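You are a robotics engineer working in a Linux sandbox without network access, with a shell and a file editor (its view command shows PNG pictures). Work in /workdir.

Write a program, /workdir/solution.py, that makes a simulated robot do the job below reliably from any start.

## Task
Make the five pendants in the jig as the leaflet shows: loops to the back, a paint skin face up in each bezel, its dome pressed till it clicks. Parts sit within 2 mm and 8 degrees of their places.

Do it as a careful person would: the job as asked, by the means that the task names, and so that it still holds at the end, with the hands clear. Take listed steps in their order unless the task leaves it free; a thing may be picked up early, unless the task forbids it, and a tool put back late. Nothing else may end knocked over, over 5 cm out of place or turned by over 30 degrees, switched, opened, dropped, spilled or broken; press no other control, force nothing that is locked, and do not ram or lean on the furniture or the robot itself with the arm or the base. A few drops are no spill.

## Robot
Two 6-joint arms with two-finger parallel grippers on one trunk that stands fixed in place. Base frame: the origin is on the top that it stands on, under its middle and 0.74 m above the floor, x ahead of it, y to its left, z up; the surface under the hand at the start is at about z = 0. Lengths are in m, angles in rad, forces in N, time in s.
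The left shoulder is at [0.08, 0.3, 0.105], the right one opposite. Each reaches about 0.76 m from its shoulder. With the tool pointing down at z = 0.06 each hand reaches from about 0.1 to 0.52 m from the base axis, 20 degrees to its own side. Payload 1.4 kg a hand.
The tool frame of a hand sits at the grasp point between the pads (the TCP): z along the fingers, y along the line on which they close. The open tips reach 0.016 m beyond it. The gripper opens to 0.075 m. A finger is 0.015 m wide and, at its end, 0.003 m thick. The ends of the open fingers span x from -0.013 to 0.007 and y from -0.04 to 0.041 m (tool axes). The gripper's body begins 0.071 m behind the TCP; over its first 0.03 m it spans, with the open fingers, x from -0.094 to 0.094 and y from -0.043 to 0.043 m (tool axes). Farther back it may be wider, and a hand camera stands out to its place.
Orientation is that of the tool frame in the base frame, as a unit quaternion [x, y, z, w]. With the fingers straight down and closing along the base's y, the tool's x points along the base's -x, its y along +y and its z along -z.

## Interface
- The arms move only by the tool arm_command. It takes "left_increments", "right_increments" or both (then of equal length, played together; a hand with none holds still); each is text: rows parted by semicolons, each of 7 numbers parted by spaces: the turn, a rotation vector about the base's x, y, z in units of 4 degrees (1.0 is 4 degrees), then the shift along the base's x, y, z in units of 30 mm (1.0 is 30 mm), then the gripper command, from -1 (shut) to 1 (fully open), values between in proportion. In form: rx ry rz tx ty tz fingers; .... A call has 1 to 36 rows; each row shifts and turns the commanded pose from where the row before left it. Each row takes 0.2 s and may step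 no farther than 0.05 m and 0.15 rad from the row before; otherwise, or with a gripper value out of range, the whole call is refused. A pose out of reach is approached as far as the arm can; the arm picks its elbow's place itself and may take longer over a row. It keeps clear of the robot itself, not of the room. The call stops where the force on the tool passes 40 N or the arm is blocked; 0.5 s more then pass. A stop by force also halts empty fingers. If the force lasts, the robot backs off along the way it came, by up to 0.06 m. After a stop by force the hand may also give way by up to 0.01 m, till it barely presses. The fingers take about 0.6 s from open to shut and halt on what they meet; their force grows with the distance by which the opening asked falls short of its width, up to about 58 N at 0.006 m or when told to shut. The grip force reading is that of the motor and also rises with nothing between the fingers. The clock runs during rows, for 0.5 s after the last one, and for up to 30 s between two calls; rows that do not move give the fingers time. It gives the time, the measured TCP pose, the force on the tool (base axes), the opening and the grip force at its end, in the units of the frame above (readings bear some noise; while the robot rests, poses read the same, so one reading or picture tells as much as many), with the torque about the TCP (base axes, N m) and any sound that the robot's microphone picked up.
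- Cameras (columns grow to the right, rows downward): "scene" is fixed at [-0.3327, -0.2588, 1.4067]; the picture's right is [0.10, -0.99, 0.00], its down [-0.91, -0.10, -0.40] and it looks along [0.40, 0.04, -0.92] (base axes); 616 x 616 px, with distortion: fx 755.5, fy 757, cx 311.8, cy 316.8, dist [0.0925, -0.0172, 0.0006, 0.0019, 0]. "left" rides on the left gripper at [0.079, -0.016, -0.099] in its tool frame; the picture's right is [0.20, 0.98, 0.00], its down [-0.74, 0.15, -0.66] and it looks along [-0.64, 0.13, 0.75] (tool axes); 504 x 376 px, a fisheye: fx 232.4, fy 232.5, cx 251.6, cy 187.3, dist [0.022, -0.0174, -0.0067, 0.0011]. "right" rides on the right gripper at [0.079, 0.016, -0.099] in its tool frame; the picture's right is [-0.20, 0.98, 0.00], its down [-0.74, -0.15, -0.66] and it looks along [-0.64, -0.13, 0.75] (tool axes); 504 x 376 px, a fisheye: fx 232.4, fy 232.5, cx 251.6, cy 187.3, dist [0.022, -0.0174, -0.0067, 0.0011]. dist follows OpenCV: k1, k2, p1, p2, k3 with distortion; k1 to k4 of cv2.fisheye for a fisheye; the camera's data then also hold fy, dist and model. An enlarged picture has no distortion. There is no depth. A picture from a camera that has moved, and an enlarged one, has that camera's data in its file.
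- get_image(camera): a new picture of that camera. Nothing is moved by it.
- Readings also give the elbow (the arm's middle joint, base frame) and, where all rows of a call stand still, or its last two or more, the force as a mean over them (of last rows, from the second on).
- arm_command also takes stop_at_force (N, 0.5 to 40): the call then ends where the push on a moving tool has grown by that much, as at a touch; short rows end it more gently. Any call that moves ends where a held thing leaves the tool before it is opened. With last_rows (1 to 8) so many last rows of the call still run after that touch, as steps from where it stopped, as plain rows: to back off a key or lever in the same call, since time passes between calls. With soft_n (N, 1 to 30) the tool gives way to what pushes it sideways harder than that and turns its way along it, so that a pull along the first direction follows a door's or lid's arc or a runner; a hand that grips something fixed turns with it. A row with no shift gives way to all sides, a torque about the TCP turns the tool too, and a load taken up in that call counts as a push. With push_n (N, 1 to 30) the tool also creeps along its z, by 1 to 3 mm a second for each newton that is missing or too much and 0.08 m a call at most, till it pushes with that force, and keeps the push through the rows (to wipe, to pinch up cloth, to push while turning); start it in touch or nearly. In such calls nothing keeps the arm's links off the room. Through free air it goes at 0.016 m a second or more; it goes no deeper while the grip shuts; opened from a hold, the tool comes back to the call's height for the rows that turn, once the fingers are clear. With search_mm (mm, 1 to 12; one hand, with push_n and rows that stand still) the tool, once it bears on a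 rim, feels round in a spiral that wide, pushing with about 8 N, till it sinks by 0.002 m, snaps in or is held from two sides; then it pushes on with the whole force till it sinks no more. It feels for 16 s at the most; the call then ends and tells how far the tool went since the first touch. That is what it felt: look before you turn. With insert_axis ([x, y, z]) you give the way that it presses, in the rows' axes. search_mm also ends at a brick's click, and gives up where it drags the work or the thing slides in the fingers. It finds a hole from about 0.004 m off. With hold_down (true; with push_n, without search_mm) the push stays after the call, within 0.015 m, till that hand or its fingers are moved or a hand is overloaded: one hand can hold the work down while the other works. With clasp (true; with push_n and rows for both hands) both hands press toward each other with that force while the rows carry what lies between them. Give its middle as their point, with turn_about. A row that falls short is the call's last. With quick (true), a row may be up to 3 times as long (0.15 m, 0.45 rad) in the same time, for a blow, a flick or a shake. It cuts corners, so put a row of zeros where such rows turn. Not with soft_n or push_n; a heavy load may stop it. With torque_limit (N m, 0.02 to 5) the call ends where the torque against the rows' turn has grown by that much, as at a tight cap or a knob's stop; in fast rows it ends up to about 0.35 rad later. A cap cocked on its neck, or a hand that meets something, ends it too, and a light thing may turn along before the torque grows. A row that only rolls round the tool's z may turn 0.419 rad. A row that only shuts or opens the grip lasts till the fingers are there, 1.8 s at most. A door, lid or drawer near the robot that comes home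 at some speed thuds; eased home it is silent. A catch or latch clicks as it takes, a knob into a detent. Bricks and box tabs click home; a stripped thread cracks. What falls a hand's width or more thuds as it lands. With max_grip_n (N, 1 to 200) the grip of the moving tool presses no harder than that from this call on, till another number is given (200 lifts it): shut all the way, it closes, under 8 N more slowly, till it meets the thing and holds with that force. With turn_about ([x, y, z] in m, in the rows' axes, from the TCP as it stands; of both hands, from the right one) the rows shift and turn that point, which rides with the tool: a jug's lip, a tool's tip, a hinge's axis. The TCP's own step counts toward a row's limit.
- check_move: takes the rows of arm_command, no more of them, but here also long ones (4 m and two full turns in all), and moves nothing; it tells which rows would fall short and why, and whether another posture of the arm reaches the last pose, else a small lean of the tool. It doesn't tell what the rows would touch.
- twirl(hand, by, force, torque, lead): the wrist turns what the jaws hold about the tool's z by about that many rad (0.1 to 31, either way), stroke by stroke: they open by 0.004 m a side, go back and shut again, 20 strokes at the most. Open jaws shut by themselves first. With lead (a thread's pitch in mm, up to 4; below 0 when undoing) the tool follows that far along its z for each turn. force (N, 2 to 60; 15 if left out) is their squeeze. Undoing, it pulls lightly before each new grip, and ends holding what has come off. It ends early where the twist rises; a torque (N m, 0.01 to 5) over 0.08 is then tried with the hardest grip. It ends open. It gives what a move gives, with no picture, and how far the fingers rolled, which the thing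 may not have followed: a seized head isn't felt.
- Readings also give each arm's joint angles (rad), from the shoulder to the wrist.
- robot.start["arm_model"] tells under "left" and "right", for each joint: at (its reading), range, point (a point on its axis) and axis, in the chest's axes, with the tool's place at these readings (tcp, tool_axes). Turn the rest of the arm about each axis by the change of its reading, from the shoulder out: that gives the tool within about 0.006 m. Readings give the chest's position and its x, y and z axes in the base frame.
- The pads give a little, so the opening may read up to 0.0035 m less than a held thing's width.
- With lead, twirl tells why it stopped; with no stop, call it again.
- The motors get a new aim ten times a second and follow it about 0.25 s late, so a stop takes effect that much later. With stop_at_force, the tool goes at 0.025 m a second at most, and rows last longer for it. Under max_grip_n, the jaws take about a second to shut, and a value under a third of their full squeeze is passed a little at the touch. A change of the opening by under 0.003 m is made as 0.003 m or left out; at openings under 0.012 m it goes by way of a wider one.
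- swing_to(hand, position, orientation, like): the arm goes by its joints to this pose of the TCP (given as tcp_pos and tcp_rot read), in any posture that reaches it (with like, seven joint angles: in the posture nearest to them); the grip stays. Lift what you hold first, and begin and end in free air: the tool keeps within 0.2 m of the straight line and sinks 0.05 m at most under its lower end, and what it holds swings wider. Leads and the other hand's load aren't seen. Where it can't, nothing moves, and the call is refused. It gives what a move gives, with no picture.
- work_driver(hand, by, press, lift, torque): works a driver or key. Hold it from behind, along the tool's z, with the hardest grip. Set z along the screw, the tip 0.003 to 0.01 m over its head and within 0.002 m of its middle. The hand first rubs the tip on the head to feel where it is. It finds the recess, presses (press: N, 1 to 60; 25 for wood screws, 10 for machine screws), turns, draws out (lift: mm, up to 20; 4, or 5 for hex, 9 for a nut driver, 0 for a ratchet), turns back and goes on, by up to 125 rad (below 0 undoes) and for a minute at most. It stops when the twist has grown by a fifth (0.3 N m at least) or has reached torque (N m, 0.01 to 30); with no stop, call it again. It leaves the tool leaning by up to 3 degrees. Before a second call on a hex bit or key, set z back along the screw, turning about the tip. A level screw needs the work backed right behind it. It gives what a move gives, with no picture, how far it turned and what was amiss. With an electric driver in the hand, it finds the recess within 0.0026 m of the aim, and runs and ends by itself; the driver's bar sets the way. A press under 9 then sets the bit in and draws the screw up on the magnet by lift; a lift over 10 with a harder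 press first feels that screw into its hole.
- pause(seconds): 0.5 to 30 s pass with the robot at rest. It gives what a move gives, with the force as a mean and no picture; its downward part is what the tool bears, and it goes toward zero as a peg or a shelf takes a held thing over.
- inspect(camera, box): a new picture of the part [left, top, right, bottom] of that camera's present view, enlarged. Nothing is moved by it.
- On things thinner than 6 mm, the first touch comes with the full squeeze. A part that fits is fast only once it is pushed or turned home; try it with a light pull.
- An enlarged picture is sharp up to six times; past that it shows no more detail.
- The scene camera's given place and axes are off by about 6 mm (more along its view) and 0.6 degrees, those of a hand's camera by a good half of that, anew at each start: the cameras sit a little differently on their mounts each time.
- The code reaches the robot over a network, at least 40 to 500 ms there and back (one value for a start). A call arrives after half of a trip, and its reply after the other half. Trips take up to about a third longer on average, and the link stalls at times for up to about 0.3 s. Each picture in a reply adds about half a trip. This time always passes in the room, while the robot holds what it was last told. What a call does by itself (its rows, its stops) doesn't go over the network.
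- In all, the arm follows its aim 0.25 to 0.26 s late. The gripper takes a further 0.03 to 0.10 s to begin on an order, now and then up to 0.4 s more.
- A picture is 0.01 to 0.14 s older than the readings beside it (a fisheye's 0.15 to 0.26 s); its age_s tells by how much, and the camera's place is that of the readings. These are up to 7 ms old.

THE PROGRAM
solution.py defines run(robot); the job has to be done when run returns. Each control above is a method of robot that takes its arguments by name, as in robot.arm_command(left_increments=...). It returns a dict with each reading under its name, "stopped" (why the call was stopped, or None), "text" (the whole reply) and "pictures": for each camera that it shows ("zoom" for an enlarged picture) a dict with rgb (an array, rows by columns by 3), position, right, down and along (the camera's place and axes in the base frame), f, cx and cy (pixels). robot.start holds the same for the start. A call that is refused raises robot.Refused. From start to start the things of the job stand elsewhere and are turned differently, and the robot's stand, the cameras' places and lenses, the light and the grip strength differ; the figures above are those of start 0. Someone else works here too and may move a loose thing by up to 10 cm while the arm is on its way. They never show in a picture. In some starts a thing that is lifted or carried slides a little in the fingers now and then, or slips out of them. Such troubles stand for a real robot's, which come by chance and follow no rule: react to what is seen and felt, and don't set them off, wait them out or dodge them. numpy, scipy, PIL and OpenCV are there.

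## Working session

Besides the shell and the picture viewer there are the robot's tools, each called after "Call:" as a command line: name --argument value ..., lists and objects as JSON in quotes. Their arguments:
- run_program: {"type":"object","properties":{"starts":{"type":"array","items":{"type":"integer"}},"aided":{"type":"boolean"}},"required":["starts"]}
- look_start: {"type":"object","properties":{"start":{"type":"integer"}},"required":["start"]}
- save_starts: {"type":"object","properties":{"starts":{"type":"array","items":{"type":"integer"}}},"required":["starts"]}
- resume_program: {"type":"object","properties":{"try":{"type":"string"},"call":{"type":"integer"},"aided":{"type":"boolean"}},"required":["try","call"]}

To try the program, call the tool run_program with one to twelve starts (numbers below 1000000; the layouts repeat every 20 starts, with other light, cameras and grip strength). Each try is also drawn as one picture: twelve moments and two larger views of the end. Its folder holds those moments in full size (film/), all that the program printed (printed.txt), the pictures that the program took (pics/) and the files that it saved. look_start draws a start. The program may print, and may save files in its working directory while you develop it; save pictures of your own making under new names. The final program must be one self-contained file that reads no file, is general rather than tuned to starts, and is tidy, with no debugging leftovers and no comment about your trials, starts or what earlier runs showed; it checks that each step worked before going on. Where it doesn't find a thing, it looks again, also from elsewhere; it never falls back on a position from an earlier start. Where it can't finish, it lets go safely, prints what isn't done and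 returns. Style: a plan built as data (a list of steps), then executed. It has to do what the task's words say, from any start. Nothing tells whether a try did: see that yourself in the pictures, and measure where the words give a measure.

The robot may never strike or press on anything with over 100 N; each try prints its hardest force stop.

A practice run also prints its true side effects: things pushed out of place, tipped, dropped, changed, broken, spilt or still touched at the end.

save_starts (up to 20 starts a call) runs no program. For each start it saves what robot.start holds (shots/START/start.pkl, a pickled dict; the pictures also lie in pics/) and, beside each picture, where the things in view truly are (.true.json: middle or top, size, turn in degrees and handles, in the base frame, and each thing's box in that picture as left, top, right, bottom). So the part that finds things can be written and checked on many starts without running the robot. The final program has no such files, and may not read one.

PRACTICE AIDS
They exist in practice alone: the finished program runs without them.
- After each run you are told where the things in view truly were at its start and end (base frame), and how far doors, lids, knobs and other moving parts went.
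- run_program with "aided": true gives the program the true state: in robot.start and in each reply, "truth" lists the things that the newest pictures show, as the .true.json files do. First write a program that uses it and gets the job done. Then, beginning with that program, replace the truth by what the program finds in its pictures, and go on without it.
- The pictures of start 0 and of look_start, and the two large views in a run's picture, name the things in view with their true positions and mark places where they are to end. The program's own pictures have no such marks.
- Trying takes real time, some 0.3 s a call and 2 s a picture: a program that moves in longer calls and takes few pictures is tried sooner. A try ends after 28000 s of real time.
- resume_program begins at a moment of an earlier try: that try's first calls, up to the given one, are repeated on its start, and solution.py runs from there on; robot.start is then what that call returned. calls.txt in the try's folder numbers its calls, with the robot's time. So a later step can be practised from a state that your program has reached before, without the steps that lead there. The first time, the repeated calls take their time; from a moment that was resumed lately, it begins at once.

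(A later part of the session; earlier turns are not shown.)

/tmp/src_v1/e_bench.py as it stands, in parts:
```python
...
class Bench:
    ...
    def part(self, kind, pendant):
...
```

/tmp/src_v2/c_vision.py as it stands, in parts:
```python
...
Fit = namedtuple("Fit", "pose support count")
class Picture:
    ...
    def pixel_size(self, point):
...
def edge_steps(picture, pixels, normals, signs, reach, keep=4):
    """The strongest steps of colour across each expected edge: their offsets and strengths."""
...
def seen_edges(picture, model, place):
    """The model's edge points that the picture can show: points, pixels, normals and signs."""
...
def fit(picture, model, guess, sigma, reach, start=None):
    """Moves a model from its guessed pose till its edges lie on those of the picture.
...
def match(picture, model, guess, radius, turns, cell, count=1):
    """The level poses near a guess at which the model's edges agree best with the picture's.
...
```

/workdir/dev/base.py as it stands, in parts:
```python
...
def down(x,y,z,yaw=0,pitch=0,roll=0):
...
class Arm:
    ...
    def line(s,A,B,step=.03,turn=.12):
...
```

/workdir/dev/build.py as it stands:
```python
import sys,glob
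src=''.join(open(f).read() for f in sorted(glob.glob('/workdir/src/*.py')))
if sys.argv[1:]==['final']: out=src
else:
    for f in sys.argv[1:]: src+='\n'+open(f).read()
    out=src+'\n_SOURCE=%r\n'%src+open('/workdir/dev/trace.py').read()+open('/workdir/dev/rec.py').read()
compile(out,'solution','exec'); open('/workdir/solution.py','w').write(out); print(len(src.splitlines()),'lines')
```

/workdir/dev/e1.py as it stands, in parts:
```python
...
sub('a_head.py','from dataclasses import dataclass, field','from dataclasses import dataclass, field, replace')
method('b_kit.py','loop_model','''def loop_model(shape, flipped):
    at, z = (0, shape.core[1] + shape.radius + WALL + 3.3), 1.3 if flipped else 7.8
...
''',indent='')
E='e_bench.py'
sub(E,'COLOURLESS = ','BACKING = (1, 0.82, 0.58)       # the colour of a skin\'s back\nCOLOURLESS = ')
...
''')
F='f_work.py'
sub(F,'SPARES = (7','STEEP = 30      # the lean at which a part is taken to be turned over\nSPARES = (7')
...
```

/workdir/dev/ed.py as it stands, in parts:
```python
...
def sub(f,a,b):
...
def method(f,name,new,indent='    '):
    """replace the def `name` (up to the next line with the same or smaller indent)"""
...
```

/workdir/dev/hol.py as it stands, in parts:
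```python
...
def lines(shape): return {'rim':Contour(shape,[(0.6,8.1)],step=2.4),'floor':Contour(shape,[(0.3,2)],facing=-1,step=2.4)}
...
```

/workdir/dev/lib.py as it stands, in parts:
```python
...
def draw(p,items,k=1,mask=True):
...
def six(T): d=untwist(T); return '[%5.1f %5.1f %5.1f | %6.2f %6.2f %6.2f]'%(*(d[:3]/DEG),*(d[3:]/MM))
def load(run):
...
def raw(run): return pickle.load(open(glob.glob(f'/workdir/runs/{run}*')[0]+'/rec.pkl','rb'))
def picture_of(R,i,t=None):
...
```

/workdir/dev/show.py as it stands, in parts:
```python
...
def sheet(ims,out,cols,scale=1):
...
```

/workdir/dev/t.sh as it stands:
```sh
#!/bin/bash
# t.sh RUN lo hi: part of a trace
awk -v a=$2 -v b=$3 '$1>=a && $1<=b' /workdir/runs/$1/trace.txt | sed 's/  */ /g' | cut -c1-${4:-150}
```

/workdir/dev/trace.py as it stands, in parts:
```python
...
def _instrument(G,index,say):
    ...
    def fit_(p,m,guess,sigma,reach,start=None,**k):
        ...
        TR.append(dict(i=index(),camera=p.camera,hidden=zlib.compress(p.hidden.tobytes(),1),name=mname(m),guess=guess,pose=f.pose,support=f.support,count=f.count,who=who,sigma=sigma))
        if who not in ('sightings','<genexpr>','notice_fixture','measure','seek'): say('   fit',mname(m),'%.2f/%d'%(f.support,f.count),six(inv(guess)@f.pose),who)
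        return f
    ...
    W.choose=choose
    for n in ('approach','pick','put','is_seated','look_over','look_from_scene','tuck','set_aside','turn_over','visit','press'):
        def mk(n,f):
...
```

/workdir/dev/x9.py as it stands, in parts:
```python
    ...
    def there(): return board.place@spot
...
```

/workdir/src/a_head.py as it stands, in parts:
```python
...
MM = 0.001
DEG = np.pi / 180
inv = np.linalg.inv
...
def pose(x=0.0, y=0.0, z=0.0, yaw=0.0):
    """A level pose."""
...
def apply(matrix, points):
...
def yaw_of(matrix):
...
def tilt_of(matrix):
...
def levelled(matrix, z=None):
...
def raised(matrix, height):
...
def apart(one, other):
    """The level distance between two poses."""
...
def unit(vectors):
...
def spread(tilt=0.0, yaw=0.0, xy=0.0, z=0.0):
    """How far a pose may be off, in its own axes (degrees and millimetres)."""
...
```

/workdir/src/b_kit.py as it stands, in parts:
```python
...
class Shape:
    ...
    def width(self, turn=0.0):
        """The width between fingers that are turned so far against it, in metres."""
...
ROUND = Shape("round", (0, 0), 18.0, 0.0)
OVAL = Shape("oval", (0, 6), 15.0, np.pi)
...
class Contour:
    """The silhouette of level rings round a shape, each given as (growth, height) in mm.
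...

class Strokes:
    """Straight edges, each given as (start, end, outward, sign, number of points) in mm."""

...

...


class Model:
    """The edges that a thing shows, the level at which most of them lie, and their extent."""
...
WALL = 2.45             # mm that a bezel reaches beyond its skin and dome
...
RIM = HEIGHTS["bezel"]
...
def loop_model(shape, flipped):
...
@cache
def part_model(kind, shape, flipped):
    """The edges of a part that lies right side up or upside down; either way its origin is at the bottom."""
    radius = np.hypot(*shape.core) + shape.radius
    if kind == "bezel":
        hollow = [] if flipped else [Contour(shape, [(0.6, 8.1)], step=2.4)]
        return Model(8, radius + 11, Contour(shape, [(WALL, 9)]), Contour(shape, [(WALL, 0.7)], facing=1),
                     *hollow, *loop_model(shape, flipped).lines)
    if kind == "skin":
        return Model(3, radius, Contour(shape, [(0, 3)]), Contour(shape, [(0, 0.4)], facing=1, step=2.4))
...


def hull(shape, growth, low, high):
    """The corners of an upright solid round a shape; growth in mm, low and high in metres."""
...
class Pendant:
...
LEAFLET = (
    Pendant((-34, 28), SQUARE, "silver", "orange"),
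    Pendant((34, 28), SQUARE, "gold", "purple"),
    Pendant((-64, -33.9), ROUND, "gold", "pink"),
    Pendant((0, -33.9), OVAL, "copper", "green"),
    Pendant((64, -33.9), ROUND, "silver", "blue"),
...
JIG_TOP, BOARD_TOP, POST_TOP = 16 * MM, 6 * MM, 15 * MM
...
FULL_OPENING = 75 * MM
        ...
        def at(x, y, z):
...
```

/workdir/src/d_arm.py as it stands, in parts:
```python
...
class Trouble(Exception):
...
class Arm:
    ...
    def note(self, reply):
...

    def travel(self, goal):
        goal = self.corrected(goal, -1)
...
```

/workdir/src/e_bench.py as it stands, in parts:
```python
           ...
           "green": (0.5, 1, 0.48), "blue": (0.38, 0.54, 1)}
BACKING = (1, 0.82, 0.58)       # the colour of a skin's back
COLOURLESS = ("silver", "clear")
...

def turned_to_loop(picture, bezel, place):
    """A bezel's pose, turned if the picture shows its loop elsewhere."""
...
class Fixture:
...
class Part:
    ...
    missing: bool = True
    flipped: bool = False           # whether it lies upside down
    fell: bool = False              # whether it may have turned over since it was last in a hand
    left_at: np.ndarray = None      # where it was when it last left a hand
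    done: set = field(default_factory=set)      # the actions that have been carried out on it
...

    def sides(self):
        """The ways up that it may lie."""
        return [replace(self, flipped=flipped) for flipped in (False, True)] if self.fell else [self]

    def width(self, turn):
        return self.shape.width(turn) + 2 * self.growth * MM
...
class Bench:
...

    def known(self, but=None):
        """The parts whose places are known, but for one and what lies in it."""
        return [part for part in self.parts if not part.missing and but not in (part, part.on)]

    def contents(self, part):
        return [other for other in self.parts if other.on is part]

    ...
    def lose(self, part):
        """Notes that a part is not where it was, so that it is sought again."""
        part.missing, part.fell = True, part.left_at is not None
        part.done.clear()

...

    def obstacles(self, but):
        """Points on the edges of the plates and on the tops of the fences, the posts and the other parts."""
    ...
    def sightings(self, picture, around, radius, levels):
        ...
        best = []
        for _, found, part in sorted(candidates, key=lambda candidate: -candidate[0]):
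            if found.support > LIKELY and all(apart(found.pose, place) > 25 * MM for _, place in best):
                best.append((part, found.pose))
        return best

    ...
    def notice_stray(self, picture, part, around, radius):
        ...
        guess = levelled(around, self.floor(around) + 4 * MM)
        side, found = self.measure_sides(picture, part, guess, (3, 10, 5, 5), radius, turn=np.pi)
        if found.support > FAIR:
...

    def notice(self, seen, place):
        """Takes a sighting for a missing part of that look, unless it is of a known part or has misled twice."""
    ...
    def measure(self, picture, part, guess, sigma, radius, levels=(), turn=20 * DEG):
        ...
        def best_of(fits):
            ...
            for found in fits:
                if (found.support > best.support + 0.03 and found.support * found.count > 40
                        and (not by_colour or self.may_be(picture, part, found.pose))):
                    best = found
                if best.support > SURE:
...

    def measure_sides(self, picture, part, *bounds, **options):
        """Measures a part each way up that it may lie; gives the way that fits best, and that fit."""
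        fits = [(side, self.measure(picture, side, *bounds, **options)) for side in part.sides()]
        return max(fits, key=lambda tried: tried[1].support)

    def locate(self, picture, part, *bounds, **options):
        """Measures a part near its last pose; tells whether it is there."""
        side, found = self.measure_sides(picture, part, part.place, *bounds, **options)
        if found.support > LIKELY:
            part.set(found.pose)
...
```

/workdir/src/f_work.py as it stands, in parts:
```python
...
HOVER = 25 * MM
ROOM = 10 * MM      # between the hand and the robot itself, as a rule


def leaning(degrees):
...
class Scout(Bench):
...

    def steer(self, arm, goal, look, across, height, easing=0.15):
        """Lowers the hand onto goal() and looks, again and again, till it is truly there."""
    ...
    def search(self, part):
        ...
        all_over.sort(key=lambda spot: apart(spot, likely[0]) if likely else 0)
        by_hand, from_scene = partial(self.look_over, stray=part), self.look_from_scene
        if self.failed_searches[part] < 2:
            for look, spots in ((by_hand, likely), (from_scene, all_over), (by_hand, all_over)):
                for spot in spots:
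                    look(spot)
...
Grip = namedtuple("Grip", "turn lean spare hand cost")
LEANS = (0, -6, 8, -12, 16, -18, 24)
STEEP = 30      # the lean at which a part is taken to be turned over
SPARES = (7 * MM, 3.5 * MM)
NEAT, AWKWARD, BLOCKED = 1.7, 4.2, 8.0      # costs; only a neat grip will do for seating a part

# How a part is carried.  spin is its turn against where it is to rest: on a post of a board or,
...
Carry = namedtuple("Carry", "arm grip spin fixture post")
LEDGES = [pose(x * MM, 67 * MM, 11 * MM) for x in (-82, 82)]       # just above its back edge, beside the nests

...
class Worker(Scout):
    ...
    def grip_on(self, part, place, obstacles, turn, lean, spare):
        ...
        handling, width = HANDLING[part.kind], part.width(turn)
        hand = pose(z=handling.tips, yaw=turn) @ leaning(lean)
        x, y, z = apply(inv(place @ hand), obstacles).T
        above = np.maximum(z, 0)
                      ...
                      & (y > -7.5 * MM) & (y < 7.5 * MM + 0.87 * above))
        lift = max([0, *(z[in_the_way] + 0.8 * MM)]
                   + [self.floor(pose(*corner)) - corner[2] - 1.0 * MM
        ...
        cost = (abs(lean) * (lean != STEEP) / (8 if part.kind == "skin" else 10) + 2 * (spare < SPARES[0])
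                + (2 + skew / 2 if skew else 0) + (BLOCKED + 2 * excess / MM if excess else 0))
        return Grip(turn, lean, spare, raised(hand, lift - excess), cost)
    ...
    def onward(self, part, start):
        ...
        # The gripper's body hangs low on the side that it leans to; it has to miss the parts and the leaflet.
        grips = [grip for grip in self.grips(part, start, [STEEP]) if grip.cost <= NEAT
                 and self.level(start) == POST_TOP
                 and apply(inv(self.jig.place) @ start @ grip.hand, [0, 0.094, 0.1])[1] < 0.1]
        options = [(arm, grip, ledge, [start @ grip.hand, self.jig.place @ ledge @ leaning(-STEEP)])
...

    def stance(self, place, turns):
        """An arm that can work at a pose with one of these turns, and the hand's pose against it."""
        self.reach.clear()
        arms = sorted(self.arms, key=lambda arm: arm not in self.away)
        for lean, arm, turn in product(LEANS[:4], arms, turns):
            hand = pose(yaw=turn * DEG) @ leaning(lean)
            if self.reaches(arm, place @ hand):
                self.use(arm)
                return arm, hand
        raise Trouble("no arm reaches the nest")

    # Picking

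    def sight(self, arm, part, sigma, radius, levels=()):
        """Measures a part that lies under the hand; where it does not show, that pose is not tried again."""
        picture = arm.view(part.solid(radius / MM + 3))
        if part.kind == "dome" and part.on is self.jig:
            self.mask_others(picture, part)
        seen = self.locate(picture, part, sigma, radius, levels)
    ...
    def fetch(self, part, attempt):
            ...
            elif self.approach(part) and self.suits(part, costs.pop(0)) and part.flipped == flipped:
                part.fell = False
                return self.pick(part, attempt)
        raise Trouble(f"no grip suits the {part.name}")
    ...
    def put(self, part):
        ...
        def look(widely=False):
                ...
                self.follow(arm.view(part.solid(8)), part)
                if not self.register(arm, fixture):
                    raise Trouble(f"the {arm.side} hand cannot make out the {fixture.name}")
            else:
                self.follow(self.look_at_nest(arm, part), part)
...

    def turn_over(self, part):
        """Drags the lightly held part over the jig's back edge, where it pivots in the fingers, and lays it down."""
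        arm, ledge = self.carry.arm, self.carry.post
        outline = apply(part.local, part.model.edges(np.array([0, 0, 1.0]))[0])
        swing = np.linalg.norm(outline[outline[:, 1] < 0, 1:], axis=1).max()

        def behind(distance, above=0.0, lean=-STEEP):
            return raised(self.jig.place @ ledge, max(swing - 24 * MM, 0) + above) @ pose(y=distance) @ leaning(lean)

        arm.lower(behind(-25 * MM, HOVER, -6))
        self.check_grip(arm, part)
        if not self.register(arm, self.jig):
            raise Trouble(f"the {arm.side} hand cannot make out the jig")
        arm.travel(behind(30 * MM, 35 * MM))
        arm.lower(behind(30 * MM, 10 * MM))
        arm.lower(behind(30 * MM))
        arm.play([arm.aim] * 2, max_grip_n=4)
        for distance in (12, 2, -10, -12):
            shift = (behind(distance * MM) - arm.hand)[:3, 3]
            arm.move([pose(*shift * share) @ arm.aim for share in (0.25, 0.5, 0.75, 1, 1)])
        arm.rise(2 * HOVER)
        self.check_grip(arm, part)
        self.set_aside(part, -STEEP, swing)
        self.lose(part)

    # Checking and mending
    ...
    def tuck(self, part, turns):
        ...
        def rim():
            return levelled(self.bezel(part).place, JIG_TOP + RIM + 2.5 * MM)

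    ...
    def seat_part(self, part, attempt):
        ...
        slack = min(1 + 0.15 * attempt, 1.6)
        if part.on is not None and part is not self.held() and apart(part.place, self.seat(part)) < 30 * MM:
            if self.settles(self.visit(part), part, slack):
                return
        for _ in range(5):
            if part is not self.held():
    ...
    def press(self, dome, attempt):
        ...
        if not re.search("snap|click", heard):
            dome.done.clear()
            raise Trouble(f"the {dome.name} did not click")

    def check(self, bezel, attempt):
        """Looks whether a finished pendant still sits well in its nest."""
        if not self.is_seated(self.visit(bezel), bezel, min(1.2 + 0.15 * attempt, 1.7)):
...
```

```bash
cd /workdir/dev; cat > e.py <<'EOF'
from ed import *
sub('b_kit.py','''    if kind == "bezel":
        hollow = [] if flipped else [Contour(shape, [(0.6, 8.1)], step=2.4)]
        return Model(8, radius + 11, Contour(shape, [(WALL, 9)]), Contour(shape, [(WALL, 0.7)], facing=1),
                     *hollow, *loop_model(shape, flipped).lines)
''','''    if kind == "bezel" and flipped:
        return Model(8, radius + WALL, Contour(shape, [(WALL, 8.3)]), Contour(shape, [(WALL, 0)], facing=1))
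    if kind == "bezel":
        return Model(8, radius + 11, Contour(shape, [(WALL, 9)]), Contour(shape, [(WALL, 0.7)], facing=1),
                     hollow_model(shape).lines[0], *loop_model(shape, flipped).lines)
''')
sub('b_kit.py','''@cache
def part_model(''','''@cache
def hollow_model(shape):
    """The inner edges of a bezel's wall: at its top, and at its foot on the far side."""
    return Model(8, 25, Contour(shape, [(0.6, 8.1)], step=2.4), Contour(shape, [(0.3, 2)], facing=-1, step=2.4))


@cache
def part_model(''')
sub('e_bench.py','BACKING = (1, 0.82, 0.58)','BACKING = (1, 0.84, 0.62)')
sub('e_bench.py','''def turned_to_loop(''','''def bears_out_side(picture, part, place):
    """Whether a fallen bezel lies the way up that it is taken to: only right side up does its hollow show."""
    if part.kind != "bezel" or not part.fell:
        return True
    _, pixels, normals, signs = seen_edges(picture, hollow_model(part.shape), place)
    if len(pixels) < 8:
        return False
    strengths = edge_steps(picture, pixels, normals, signs, 0.5 * MM / picture.pixel_size(place[:3, 3]) + 1)[1]
    return (np.mean(strengths[:, 0] > 1.5 * picture.faint) > 0.6) != part.flipped


def turned_to_loop(''')
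sub('e_bench.py','''    flipped: bool = False           # whether it lies upside down
    fell: bool = False              # whether it may have turned over since it was last in a hand
''','''    flipped: bool = False           # whether it is taken to lie upside down
    fell: bool = False              # whether it may have turned over unseen
''')
method('e_bench.py','sides','''
    def sides(self):
        """The ways up that it is to be sought, the likelier first; a dome looks alike either way."""
        return [self, replace(self, flipped=not self.flipped)] if self.fell and self.kind != "dome" else [self]
''')
method('e_bench.py','known','''
    def known(self, but=None):
        """The parts whose places are known, but for one and what lies in it."""
        unknown = [but] + [part for part in self.parts if part.missing]
        return [part for part in self.parts if part not in unknown and part.on not in unknown]
''')
sub('e_bench.py','part.missing, part.fell = True, part.left_at is not None\n','part.missing, part.fell = True, part.left_at is not None and not self.contents(part)\n')
sub('e_bench.py','''        for _, found, part in sorted(candidates, key=lambda candidate: -candidate[0]):
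            if found.support > LIKELY and all(apart(found.pose, place) > 25 * MM for _, place in best):
''','''        for _, found, part in sorted(candidates, key=lambda candidate: -candidate[0]):
            if (found.support > LIKELY and bears_out_side(picture, part, found.pose)
                    and all(apart(found.pose, place) > 25 * MM for _, place in best)):
''')
sub('e_bench.py','''                if (found.support > best.support + 0.03 and found.support * found.count > 40
''','''                if (found.support > best.support + 0.03 and found.support * found.count > 40
                        and bears_out_side(picture, part, found.pose)
''')
method('e_bench.py','measure_sides','''
    def measure_sides(self, picture, part, *bounds, **options):
        """Measures a part each way up that it may lie; gives the way that fits best, and that fit."""
        fits = []
        for side in part.sides():
            if not fits or fits[0][1].support <= SURE:
                fits.append((side, self.measure(picture, side, *bounds, **options)))
        return max(fits, key=lambda tried: tried[1].support)
''')
sub('f_work.py','LEDGES = [pose(x * MM, 67 * MM, 11 * MM)','LEDGES = [pose(x * MM, 67 * MM, 6 * MM)')
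sub('f_work.py','*(z[in_the_way] + 0.8 * MM)]','*(z[in_the_way] + SAG + 0.5 * MM)]')
sub('f_work.py','''                + (2 + skew / 2 if skew else 0) + (BLOCKED + 2 * excess / MM if excess else 0))''','''                + (2 + skew / 2 if skew else 0) + lift / (5 * MM) + (BLOCKED + 2 * excess / MM if excess else 0))''')
sub('f_work.py','''SPARES = (7 * MM, 3.5 * MM)
''','''SPARES = (7 * MM, 3.5 * MM)
SAG = 1.5 * MM      # how far the hand sinks while its fingers shut
''')
sub('f_work.py','''        grips = [grip for grip in self.grips(part, start, [STEEP]) if grip.cost <= NEAT
                 and self.level(start) == POST_TOP
''','''        # A loop has to swing up between the fingers.
        grips = [grip for grip in self.grips(part, start, [STEEP]) if grip.cost <= NEAT
                 and self.level(start) == POST_TOP and (part.kind != "bezel" or np.cos(grip.turn) > 0.85)
''')
sub('f_work.py','''                part.fell = False
''','''                part.fell = part.fell and part.kind == "dome"       # only its click tells how a dome lies
''')
method('f_work.py','turn_over','''
    def turn_over(self, part):
        """Drags the lightly held part over the jig's back edge, where it pivots in the fingers, and lays it down."""
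        arm, grip, _, jig, ledge = self.carry
        hang = part.width(grip.turn + np.pi / 2) / 2

        def behind(distance, above=0):
            return jig.place @ ledge @ pose(0, distance * MM, above * MM + max(hang - 20 * MM, 0)) @ leaning(-STEEP)

        def look():
            self.check_grip(arm, part)
            self.get_bearings(arm, jig)

        arm.lower(behind(30, 20))
        look()
        self.steer(arm, lambda: behind(30), look, 3 * MM, 1.5 * MM)
        arm.play([arm.aim] * 2, max_grip_n=4)
        for waypoint in ((12, 0), (2, 1), (-10, 3), (-12, 3)):
            arm.glide(behind(*waypoint))
        arm.rise(2 * HOVER)
        self.check_grip(arm, part)
        self.set_aside(part, -STEEP, hang + 2 * MM)
        self.lose(part)
        part.flipped = False
''')
sub('d_arm.py','''    def travel(self, goal):''','''    def glide(self, goal):
        """Shifts the hand slowly toward a pose, without turning it."""
        shift = (goal - self.hand)[:3, 3]
        self.move([pose(*shift * share) @ self.aim for share in (0.25, 0.5, 0.75, 1, 1)])

    def travel(self, goal):''')
sub('f_work.py','''    def steer(self, arm, goal, look,''','''    def get_bearings(self, arm, fixture):
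        if not self.register(arm, fixture):
            raise Trouble(f"the {arm.side} hand cannot make out the {fixture.name}")

    def steer(self, arm, goal, look,''')
sub('f_work.py','''                if not self.register(arm, fixture):
                    raise Trouble(f"the {arm.side} hand cannot make out the {fixture.name}")
            else:''','''                self.get_bearings(arm, fixture)
            else:''')
sub('f_work.py','''        if not self.register(arm, self.jig):
            raise Trouble(f"the {arm.side} hand cannot make out the jig")
        return arm''','''        self.get_bearings(arm, self.jig)
        return arm''')
sub('f_work.py','JIG_TOP + RIM + 2.5 * MM)','JIG_TOP + RIM + SAG + 2.5 * MM)')
sub('f_work.py','''        if part.on is not None and part is not self.held() and apart(part.place, self.seat(part)) < 30 * MM:
            if self.settles(self.visit(part), part, slack):
                return
''','''        lies_near = part.on not in (None, *self.arms) and apart(part.place, self.seat(part)) < 30 * MM
        if lies_near and not part.flipped and self.settles(self.visit(part), part, slack):
            return
''')
sub('f_work.py','''            dome.done.clear()
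            raise Trouble(f"the {dome.name} did not click")''','''            dome.done.clear()
            if dome.fell:
                dome.set(dome.place, self.jig)
                dome.flipped = True
            raise Trouble(f"the {dome.name} did not click")''')
EOF
python3 e.py && OMP_NUM_THREADS=1 python3 - <<'EOF'
import sys; sys.path.insert(0,'/workdir/dev')
from lib import *
run='036_start58'; R=raw(run); F=fits(run); ims=[]
for i in (1149,1165,1192):
    T=[t for t in F if t['i']==i and t['name']=='ro-dome'][0]; p=picture_of(R,i,T)
    b=Bench.__new__(Bench); b.arms=[]; b.parts=[]
    for fl in (False,True):
        d=Part('dome','clear',LEAFLET[2],flipped=fl)
        f=b.measure(p,d,T['guess'],(1,10,10,1.5),24*MM,LEVELS); print(i,fl,round(f.support,2),f.count,six(inv(T['guess'])@f.pose))
    ims.append((str(i),draw(p,[(d.model,f.pose)],1))); 
    p.hidden[:]=0; ims.append((str(i),draw(p,[],1)))
sheet(ims,'/workdir/dev/a.png',3,1.0)
EOF
```

```text
1149 False 0.0 0 [  0.0   0.0  -0.0 |   0.00   0.00   0.00]
1149 True 0.0 0 [  0.0   0.0  -0.0 |   0.00   0.00   0.00]
1165 False 0.0 0 [  0.0   0.0  -0.0 |   0.00   0.00   0.00]
1165 True 0.93 44 [ -0.7   1.6   0.0 |   0.98  -1.07  -0.93]
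1192 False 0.76 62 [ -9.4  -4.2   0.9 |  -2.75   6.59 -12.07]
1192 True 0.74 58 [-10.3  -5.0   1.0 |  -1.97   5.01 -14.84]
```

View /workdir/dev/a.png

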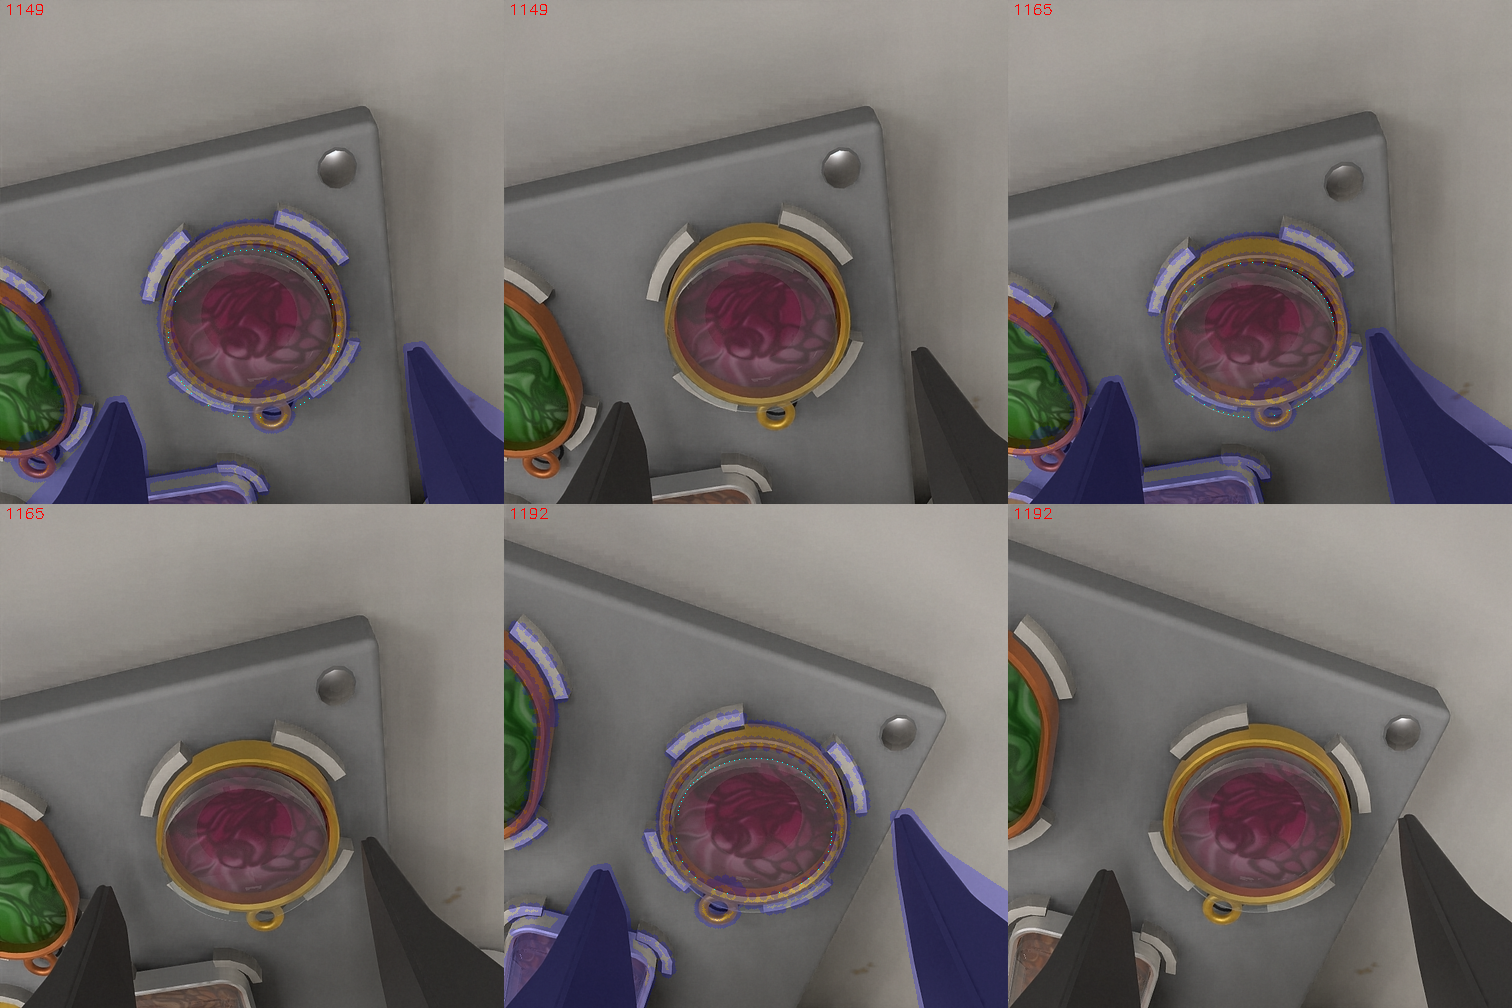

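```bash
cd /workdir/dev; cat > e.py <<'EOF'
from ed import *
sub('f_work.py','''        picture = arm.view(part.solid(radius / MM + 3))
        if part.kind == "dome" and part.on is self.jig:
''','''        if part.on is self.bezel(part):
            self.look_at_nest(arm, part)
            return True
        picture = arm.view(part.solid(radius / MM + 3))
        if part.kind == "dome" and part.on is self.jig:
''')
sub('f_work.py','''            if dome.fell:
                dome.set(dome.place, self.jig)
                dome.flipped = True
''','''            dome.flipped = dome.fell
''')
sub('f_work.py','''        hand = pose(z=handling.tips, yaw=turn) @ leaning(lean)
''','''        cap = 3 * MM * (part.kind == "dome" and part.flipped)
        hand = pose(z=handling.tips + cap, yaw=turn) @ leaning(lean)
''')
EOF
python3 e.py; grep -n -E "== look_over|PRINT" ../runs/024_start4/trace.txt | head -12;  ./t.sh 036_start58 118 200 | grep -E "look_over|PRINT|locate" | head -20
```

```text
520:374 PRINT To seat the clear oval dome: the right arm was halted: stopped in row 9 (right hand): the held thing left the tool; the commanded pose is now the measured one.
521:375 == look_over [ 236. -432.]
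524:378 == look_over [ 236. -382.]
527:381 == look_over [ 236. -482.]
565:430 == look_over [ 300. -409.]
568:433 == look_over [ 130. -409.]
570:435 == look_over [ 300. -569.]
573:438 == look_over [ 130. -569.]
576:441 == look_over [ 300. -249.]
585:450 == look_over [ 130. -249.]
602:469 PRINT To seat the clear oval dome: no grip suits the clear oval dome.
626:496 PRINT To seat the clear oval dome: the clear oval dome is not where it was.
126 PRINT To seat the silver round bezel: the left arm was halted: stopped in row 5 (left hand): the held thing left the tool; the commanded pose is n
127 == look_over [318. 43.]
130 locate ro-bezel False 0.44/232 x41 [ -1.1 -1.6 132.3 | 15.99 17.53 -0.49] notice_stray tilt 2 z 19.5
130 locate ro-bezel^ True 0.52/189 x41 [ 1.2 -0.0 132.8 | 18.63 18.64 -3.76] notice_stray tilt 1 z 16.2
130 == look_over [318. 93.]
133 locate ro-bezel False 0.38/229 x41 [ -0.5 -0.6 12.3 | 38.79 -40.72 1.88] notice_stray tilt 1 z 5.9
133 locate ro-bezel^ False 0.27/180 x41 [ 0.1 1.3 82.9 | -7.40 -108.44 -1.51] notice_stray tilt 1 z 2.5
133 == look_over [318. -7.]
136 locate ro-bezel True 0.57/235 x41 [ -0.3 3.0 -0.8 | -22.71 41.59 0.14] notice_stray tilt 3 z 20.1
136 locate ro-bezel^ True 0.69/194 x41 [ -1.3 21.3 118.5 | -18.96 42.73 -3.13] notice_stray tilt 18 z 16.9
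140 locate ro-bezel False 0.32/231 x54 [ 0.1 -0.3 2.1 | 0.35 -0.36 0.21] sight tilt 18 z 16.9
140 locate ro-bezel^ False 0.32/187 x54 [ -0.1 -0.3 2.0 | 0.22 -0.18 0.48] sight tilt 18 z 17.2
148 locate ro-bezel False 0.32/221 x54 [ -1.6 0.7 -0.5 | -1.20 -1.12 -0.89] sight tilt 2 z 15.1
148 locate ro-bezel^ False 0.33/177 x54 [ 0.6 -1.4 2.4 | 0.23 -0.92 1.91] sight tilt 2 z 17.9
159 locate ro-bezel False 0.29/224 x54 [ -1.1 0.3 -1.0 | -0.19 -1.55 -0.63] sight tilt 1 z 15.4
159 locate ro-bezel^ False 0.36/180 x54 [ -1.5 1.0 -6.7 | -2.43 2.80 0.48] sight tilt 2 z 16.5
174 locate ro-bezel False 0.35/222 x54 [ -2.0 0.2 0.3 | -0.87 -1.42 0.10] sight tilt 2 z 16.1
174 locate ro-bezel^ False 0.36/179 x54 [ 0.4 1.0 -2.7 | -2.03 -0.63 2.04] sight tilt 1 z 18.0
189 == look_over [300. -15.]
192 locate ro-bezel False 0.34/174 x41 [ 0.2 0.1 26.1 | -67.99 -83.33 -0.57] notice_stray tilt 0 z 19.4
```

```bash
cd /workdir/dev; cat > e.py <<'EOF'
from ed import *
sub('b_kit.py','''class Strokes:''','''class Silhouette:
    """The outline of the convex solid with these corners."""

    def __init__(self, corners):
        self.corners = corners

    def edges(self, eye):
        rays = self.corners - eye
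        ends = self.corners[cv2.convexHull(np.float32(rays[:, :2] / rays[:, 2:]), returnPoints=False)[:, 0]]
        sides = np.roll(ends, -1, axis=0) - ends
        lengths = np.cumsum(np.linalg.norm(sides, axis=1))
        marks = np.arange(0, lengths[-1], 1.2 * MM)
        side = np.searchsorted(lengths, marks, side="right")
        along = unit(sides[side])
        points = ends[side] + sides[side] - along * (lengths[side] - marks)[:, None]
        return points, along, points - self.corners.mean(0), np.zeros(len(points))


class Strokes:''')
sub('b_kit.py','''def hull(shape''','''@cache
def standing_model(kind, shape):
    """The outline of a part that stands on its edge and faces along x."""
    x, y, z = np.vstack([ring for line in part_model(kind, shape, False).lines[:2] for ring in line.rings]).T
    return Model(x.max() / MM, 36, Silhouette(np.c_[z - z.max() / 2, y, x + x.max()]))


def hull(shape''')
EOF
python3 e.py; cat > stand.py <<'EOF'
from lib import *
def stand(p,kind,shape,spot,floor=0):
    m=standing_model(kind,shape); out=[]
    for dx,dy in product(np.arange(-68,69,34)*MM,repeat=2):
        g=pose(spot[0]+dx,spot[1]+dy,floor)
        for sc,st in match(p,m,g,18*MM,np.arange(0,360 if kind=='dome' else 180,9)*DEG,1*MM):
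            f=fit(p,m,st,spread(5,6,3,2),3*MM); out.append((sc,f))
    return sorted(out,key=lambda o:-o[0]*o[1].support)
if __name__=='__main__':
  ims=[]
  for run,kind,shape,L in (('024_start4','dome',OVAL,[(375,(236,-432)),(378,(236,-382)),(381,(236,-482))]),('036_start58','bezel',ROUND,[(127,(318,43)),(130,(318,93)),(133,(318,-7))])):
    R=raw(run); F=fits(run)
    for i0,spot in L:
        T=[t for t in F if i0<t['i']<=i0+3 and t['who']=='measure']
        if not T: print('none',i0); continue
        t=T[0]; p=picture_of(R,t['i'],t); t0=time.time()
        o=stand(p,kind,shape,np.array(spot)*MM); print(run,t['i'],'%.1fs'%(time.time()-t0),*['%.2f %.2f/%d %s y%.0f t%.0f|'%(s,f.support,f.count,(f.pose[:3,3]*1000).round(),yaw_of(f.pose)/DEG,tilt_of(f.pose)/DEG) for s,f in o[:3]])
        ims.append((str(t['i']),draw(p,[(standing_model(kind,shape),f.pose) for s,f in o[:3]],2)))
  sheet(ims,'/workdir/dev/a.png',3,.6)
EOF
OMP_NUM_THREADS=1 python3 stand.py
```

```text
024_start4 378 2.8s 0.72 0.95/115 [ 284. -427.   -2.] y-167 t5| 0.67 0.84/114 [ 286. -427.   -1.] y12 t4| 0.57 0.73/103 [ 300. -381.    1.] y-90 t6|
024_start4 381 2.7s 0.71 0.96/113 [ 286. -426.   -2.] y-165 t5| 0.64 0.97/116 [ 290. -425.   -2.] y17 t5| 0.55 0.66/100 [ 197. -347.    1.] y3 t2|
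024_start4 384 2.5s 0.49 0.74/116 [ 289. -424.   -4.] y13 t4| 0.51 0.58/103 [ 278. -458.   -1.] y64 t1| 0.39 0.75/114 [ 289. -424.   -4.] y13 t5|
036_start58 130 1.4s 0.48 0.88/121 [341.  38.  -1.] y164 t0| 0.39 0.69/121 [331.  42.  -1.] y165 t2| 0.45 0.55/121 [305.  64.  -1.] y93 t0|
036_start58 133 1.4s 0.44 0.88/121 [341.  42.  -3.] y163 t2| 0.48 0.68/121 [340.  47.   3.] y157 t2| 0.43 0.58/121 [273. 122.   4.] y74 t1|
036_start58 136 1.5s 0.37 0.91/121 [339.  36.  -0.] y-15 t2| 0.37 0.60/121 [301.  42.   0.] y90 t8| 0.37 0.60/121 [301.  42.   0.] y91 t8|
```

View /workdir/dev/a.png

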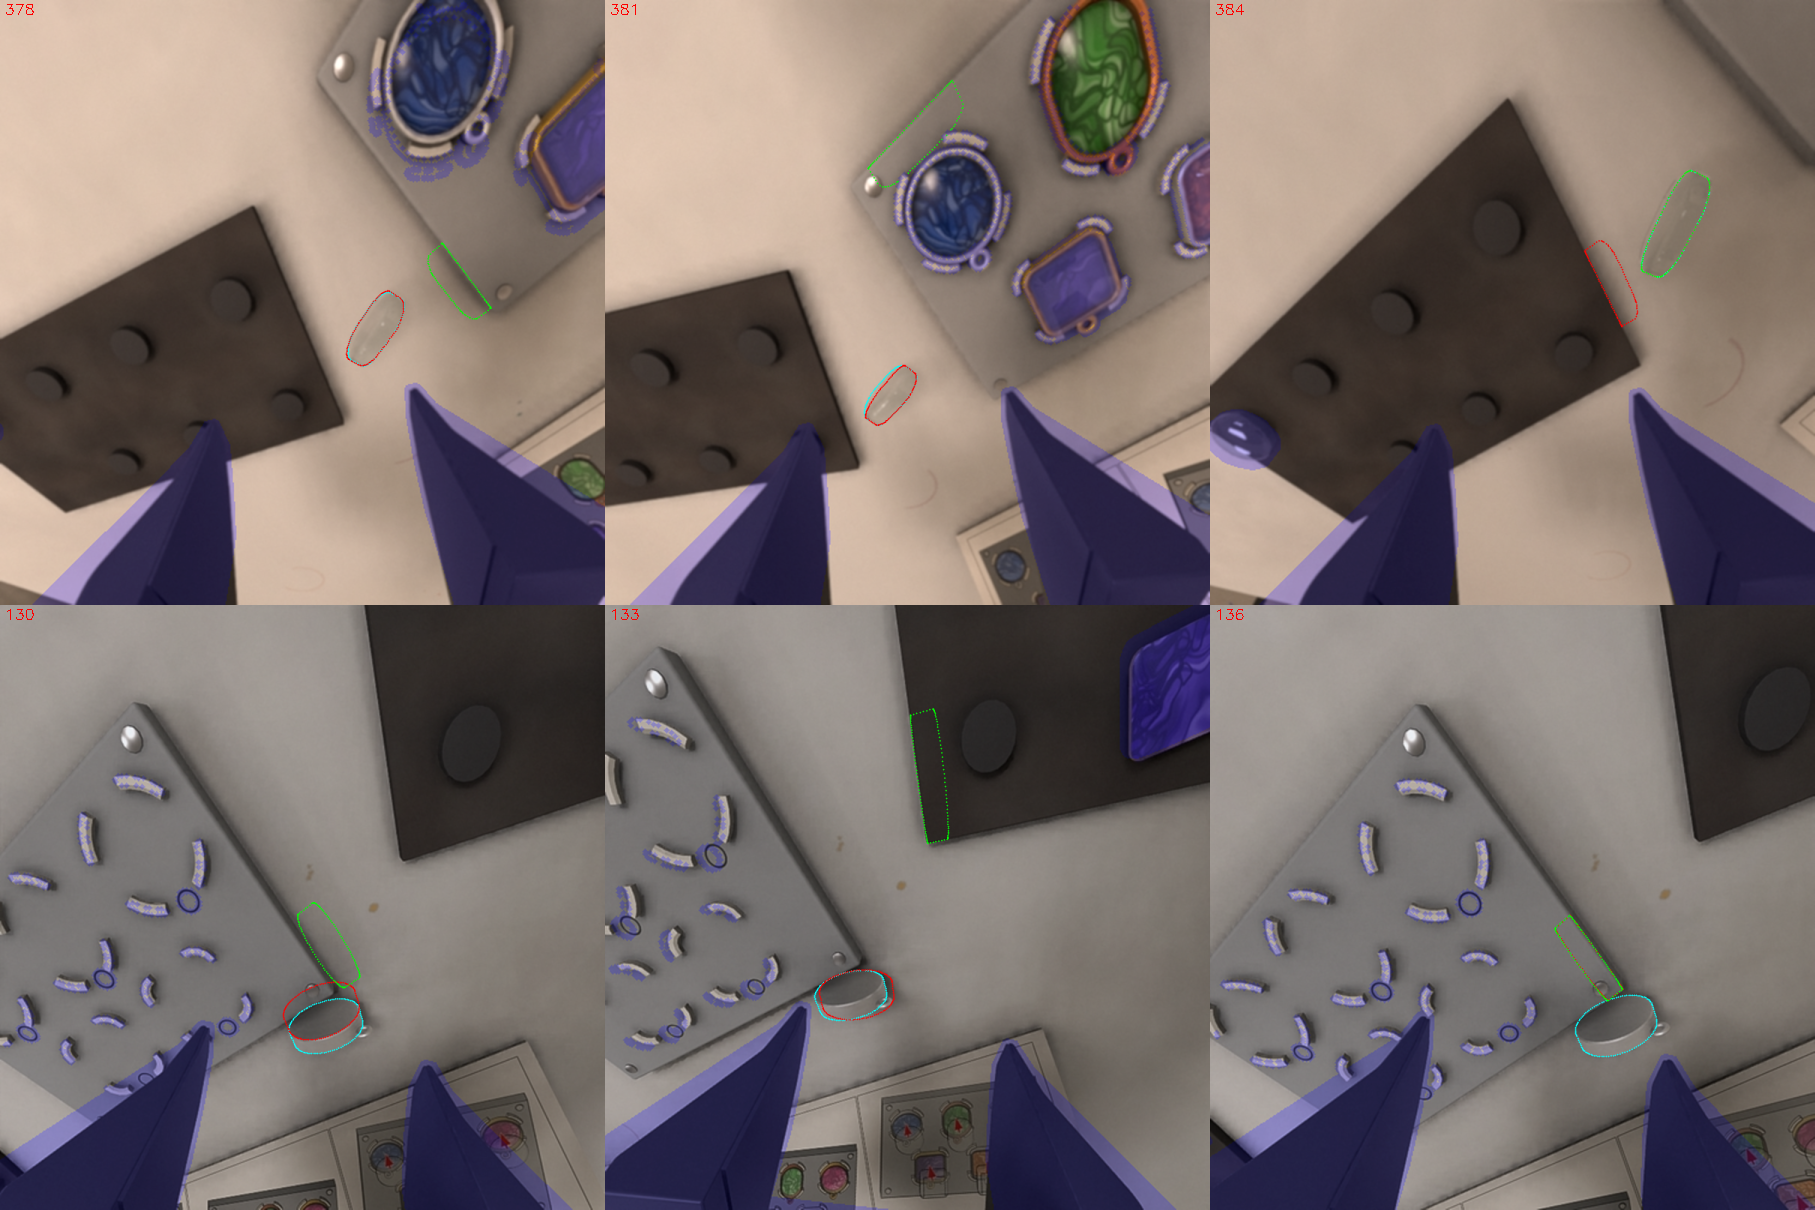

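```bash
cd /workdir/dev; cat > e.py <<'EOF'
from ed import *
sub('e_bench.py','''    def notice(self, seen, place):''','''    def find_standing(self, picture, part, around):
        """The pose at which one picture shows a part standing on its edge, or None."""
        self.mask_others(picture, part)
        model, best = standing_model(part.kind, part.shape), Fit(None, SURE, 0)
        for x, y in product(np.arange(-68, 69, 34) * MM, repeat=2):
            guess = pose(x, y) @ around
            (_, start), = match(picture, model, levelled(guess, self.floor(guess)), 18 * MM,
                                np.arange(0, 360, 9) * DEG, 1.0 * MM)
            found = fit(picture, model, start, spread(5, 6, 3, 2), 3 * MM)
            if found.support > best.support and found.count > 80 and self.clear_of_leaflet(found.pose):
                best = found
        return best.pose

    def notice(self, seen, place):''')
sub('e_bench.py','''    def obstacles(self, but):''','''    def clear_of_leaflet(self, place):
        """Whether a pose keeps in front of the leaflet, which stands behind the jig."""
        return (inv(self.jig.place) @ place)[1, 3] < 0.1

    def obstacles(self, but):''')
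sub('f_work.py','''                 and apply(inv(self.jig.place) @ start @ grip.hand, [0, 0.094, 0.1])[1] < 0.1]''','''                 and self.clear_of_leaflet(start @ grip.hand @ pose(0, 0.094, 0.1))]''')
method('f_work.py','stance','')
sub('f_work.py','''    def get_bearings(self''','''    def stance(self, place, turns):
        """An arm that can work at a pose with one of these turns, and the hand's pose against it."""
        self.reach.clear()
        arms = sorted(self.arms, key=lambda arm: arm not in self.away)
        for lean, arm, turn in product(LEANS[:4], arms, turns):
            hand = pose(yaw=turn * DEG) @ leaning(lean)
            if self.reaches(arm, place @ hand):
                self.use(arm)
                return arm, hand
        raise Trouble("no arm reaches the spot")

    def get_bearings(self''')
sub('f_work.py','''LEANS = (0, -6, 8, -12, 16, -18, 24)
''','')
sub('f_work.py','''ROOM = 10 * MM      # between the hand and the robot itself, as a rule
''','''ROOM = 10 * MM      # between the hand and the robot itself, as a rule
LEANS = (0, -6, 8, -12, 16, -18, 24)
''')
method('f_work.py','look_over','''
    def view_from_above(self, spot):
        """A picture of what lies round a spot, taken by the hand that is nearer to it."""
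        arm = min(self.arms, key=lambda arm: arm.radius(spot) + 0.05 * (arm not in self.away))
        self.use(arm)
        arm.open_to(FULL_OPENING)
        bearing, radius = np.clip(arm.bearing(spot), -1.4, 1.4), np.clip(arm.radius(spot) + 0.03, 0.2, 0.35)
        arm.travel(arm.station(bearing, radius, 0.1))
        fixture = self.nearest_fixture(spot)
        if fixture.distance(spot) < 40 * MM and not self.register(arm, fixture):
            self.notice_fixture(arm.view(ring(levelled(spot, 0), 0.3)), fixture, fixture.place, 0.12)
            self.register(arm, fixture)
        return arm.view(ring(levelled(spot, 0), 0.13))

    def look_over(self, spot, stray=None):
        """Looks round a spot for the missing parts, and harder for one that has strayed."""
        picture = self.view_from_above(spot)
        self.notice_parts(picture, spot, 0.1, [POST_TOP, BOARD_TOP / 2], on_posts=stray is None)
        if stray and stray.missing:
            self.notice_stray(picture, stray, spot, 0.085)

    def topple(self, spot, stray):
        """Pushes a fallen part that stands on its edge near a spot over to its freer side, and looks there."""
        place = self.find_standing(self.view_from_above(spot), stray, spot)
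        if place is None:
            return
        obstacles, height = self.obstacles(stray)[:, :2], self.floor(place) + 0.75 * stray.width(0)
        start, end = sorted((pose(*apply(place, [side * 25 * MM, 0, 0])[:2], height, -np.pi / 2) for side in (-1, 1)),
                            key=lambda at: np.linalg.norm(obstacles - at[:2, 3], axis=1).min())
        arm, hand = self.stance(start, (0, 30, -30, 60, -60))
        arm.grip()
        arm.lower(raised(start @ hand, 12 * MM))
        arm.lower(start @ hand)
        arm.glide(end @ hand)
        arm.rise(HOVER)
        self.look_over(end, stray)
''')
sub('f_work.py','''        by_hand, from_scene = partial(self.look_over, stray=part), self.look_from_scene
        if self.failed_searches[part] < 2:
            for look, spots in ((by_hand, likely), (from_scene, all_over), (by_hand, all_over)):
''','''        by_hand, on_edge = (partial(look, stray=part) for look in (self.look_over, self.topple))
        if self.failed_searches[part] < 2:
            for look, spots in ((by_hand, likely), (on_edge, likely * part.fell), (self.look_from_scene, all_over),
                                (by_hand, all_over), (on_edge, all_over * part.fell)):
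''')
EOF
python3 e.py; sed -i "s/'look_from_scene','tuck'/'look_from_scene','topple','tuck'/; s/'notice_fixture','measure','seek')/'notice_fixture','measure','seek','find_standing')/" trace.py; cat rec.py; sed -n 370,378p ../runs/024_start4/calls.txt | cut -c1-200; ls ../runs/024_start4
```

```text
# ---- dev recorder
import pickle as _pickle, traceback as _tb, builtins as _bi
class _Rec:
    def __init__(s,robot):
        s._r=robot; s.start=robot.start; s.Refused=robot.Refused; s.log=[]
    def __getattr__(s,n):
        f=getattr(s._r,n)
        def call(**k):
            try: r=f(**k)
            except Exception as e: s.log.append((n,k,e.__class__.__name__+str(e))); raise
            q=dict(r); q['pictures']={c:{a:(b if a!='rgb' else cv2.imencode('.png',np.ascontiguousarray(b),[16,1])[1]) for a,b in p.items()} for c,p in r.get('pictures',{}).items()}
            s.log.append((n,k,q)); return r
        return call
_run=run
def run(robot):
    rec=_Rec(robot); lines=[]; shown=[]
    def say(*a): lines.append(' '.join(map(str,(len(rec.log)-1,*a))))
    def pr(*a):
        t=' '.join(map(str,a))
        say('PRINT',t)
        if len(shown)<8 or t.startswith('Not done'): shown.append(t); _bi.print(t[:100])
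    globals()['print']=pr
    TR,_=_instrument(globals(),lambda:len(rec.log)-1,say)
    try: _run(rec)
    except Exception: _bi.print(_tb.format_exc()[-900:]); say('Error',_tb.format_exc())
    finally:
        _pickle.dump(dict(start=dict(robot.start),log=rec.log,source=_SOURCE),open('rec.pkl','wb'))
        open('trace.txt','w').write('\n'.join(lines)+'\n'); _pickle.dump(TR,open('fits.pkl','wb'))
370 682.9 s arm_command
371 683.0 s inspect
372 685.1 s arm_command
373 686.6 s arm_command
374 686.7 s inspect
375 689.3 s arm_command
376 690.5 s arm_command
377 693.0 s arm_command
378 693.1 s inspect
calls.txt
film
film.png
fits.pkl
pics
printed.txt
rec.pkl
solution.py
trace.txt
```

```bash
cd /workdir/dev; cat > x13.py <<'EOF'

def run(robot):
    import pickle
    now=robot.start; case='024_start4' if now['time_s']>600 else '036_start58'
    robot.start=pickle.load(open('/workdir/runs/%s/rec.pkl'%case,'rb'))['start']
    w=Worker(robot)
    for arm in w.arms: arm.note(now); arm.aim=arm.read
    w.survey()
    if case=='024_start4':
        part=w.parts[13]; at=pose(.236,-.432)
        for p in w.parts:
            if p.missing and p is not part: p.set(w.seat(p),w.jig if p.kind=='bezel' else w.bezel(p)); p.missing=False; p.done={'seat','press','check'}
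    else: part=w.parts[4]; at=pose(.318,.043)
    w.release(part,at); w.lose(part)
    w.failed_searches[part]=1
    execute(w,[Step(0,a,part) for a in (['seat','press'] if part.kind=='dome' else ['seat'])]); w.clear_away(); print(part.done)
EOF
cd ..; python3 dev/build.py dev/x13.py; sed -n 125,129p runs/036_start58/calls.txt
```

```text
1980 lines
125 316.4 s arm_command
126 318.1 s arm_command
127 320.2 s arm_command
128 321.6 s arm_command
129 325.3 s arm_command
```

Call:
resume_program --try "024_start4" --call 376

```text
start 4: the program ran to its end; ended at 873 s after 81 calls; force stops 0; side effects: none; picture: runs/038_start4/film.png
truly, at the start (base frame, m): round bezel middle [0.173, -0.118, 0.02], turned -87.0 degrees; round paint skin middle [0.287, -0.5, 0.016], turned -126.0 degrees; oval bezel middle [0.193, 0.09, 0.02], turned -101.0 degrees; oval paint skin middle [0.256, 0.014, 0.016], turned -100.0 degrees; round bezel middle [0.247, -0.126, 0.02], turned -91.0 degrees; round paint skin middle [0.263, 0.084, 0.016], turned -95.0 degrees; square bezel middle [0.18, -0.049, 0.02], turned -88.0 degrees; square paint skin middle [0.257, -0.563, 0.016], turned -111.0 degrees; square bezel middle [0.186, 0.02, 0.02], turned -107.0 degrees; square paint skin middle [0.25, -0.056, 0.016], turned -85.0 degrees; round glass dome middle [0.19, -0.531, 0.021], turned -124.0 degrees; oval glass dome middle [0.227, -0.626, 0.021], turned -120.0 degrees; round glass dome middle [0.13, -0.658, 0.021], turned -116.0 degrees; square glass dome middle [0.22, -0.468, 0.021], turned -112.0 degrees; square glass dome middle [0.16, -0.595, 0.021], turned -108.0 degrees; leaflet middle [0.523, -0.254, 0.133], turned -85.0 degrees
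truly, at the end (base frame, m): round bezel middle [0.235, -0.216, 0.021], turned -87.0 degrees; round paint skin middle [0.231, -0.216, 0.019], turned -123.0 degrees; oval bezel middle [0.235, -0.28, 0.021], turned -90.0 degrees; oval paint skin middle [0.231, -0.28, 0.019], turned -89.0 degrees; round bezel middle [0.235, -0.344, 0.021], turned -90.0 degrees; round paint skin middle [0.231, -0.344, 0.019], turned -140.0 degrees; square bezel middle [0.297, -0.246, 0.021], turned -90.0 degrees; square paint skin middle [0.292, -0.246, 0.019], turned -91.0 degrees; square bezel middle [0.297, -0.314, 0.021], turned -90.0 degrees; square paint skin middle [0.292, -0.314, 0.019], turned -91.0 degrees; round glass dome middle [0.231, -0.216, 0.027], turned -124.0 degrees; oval glass dome middle [0.23, -0.28, 0.027], turned 90.0 degrees; round glass dome middle [0.13, -0.658, 0.021], turned -116.0 degrees; square glass dome middle [0.292, -0.246, 0.027], turned -91.0 degrees; square glass dome middle [0.293, -0.314, 0.027], turned -92.0 degrees; leaflet middle [0.523, -0.254, 0.133], turned -85.0 degrees
{'seat', 'press'}
```

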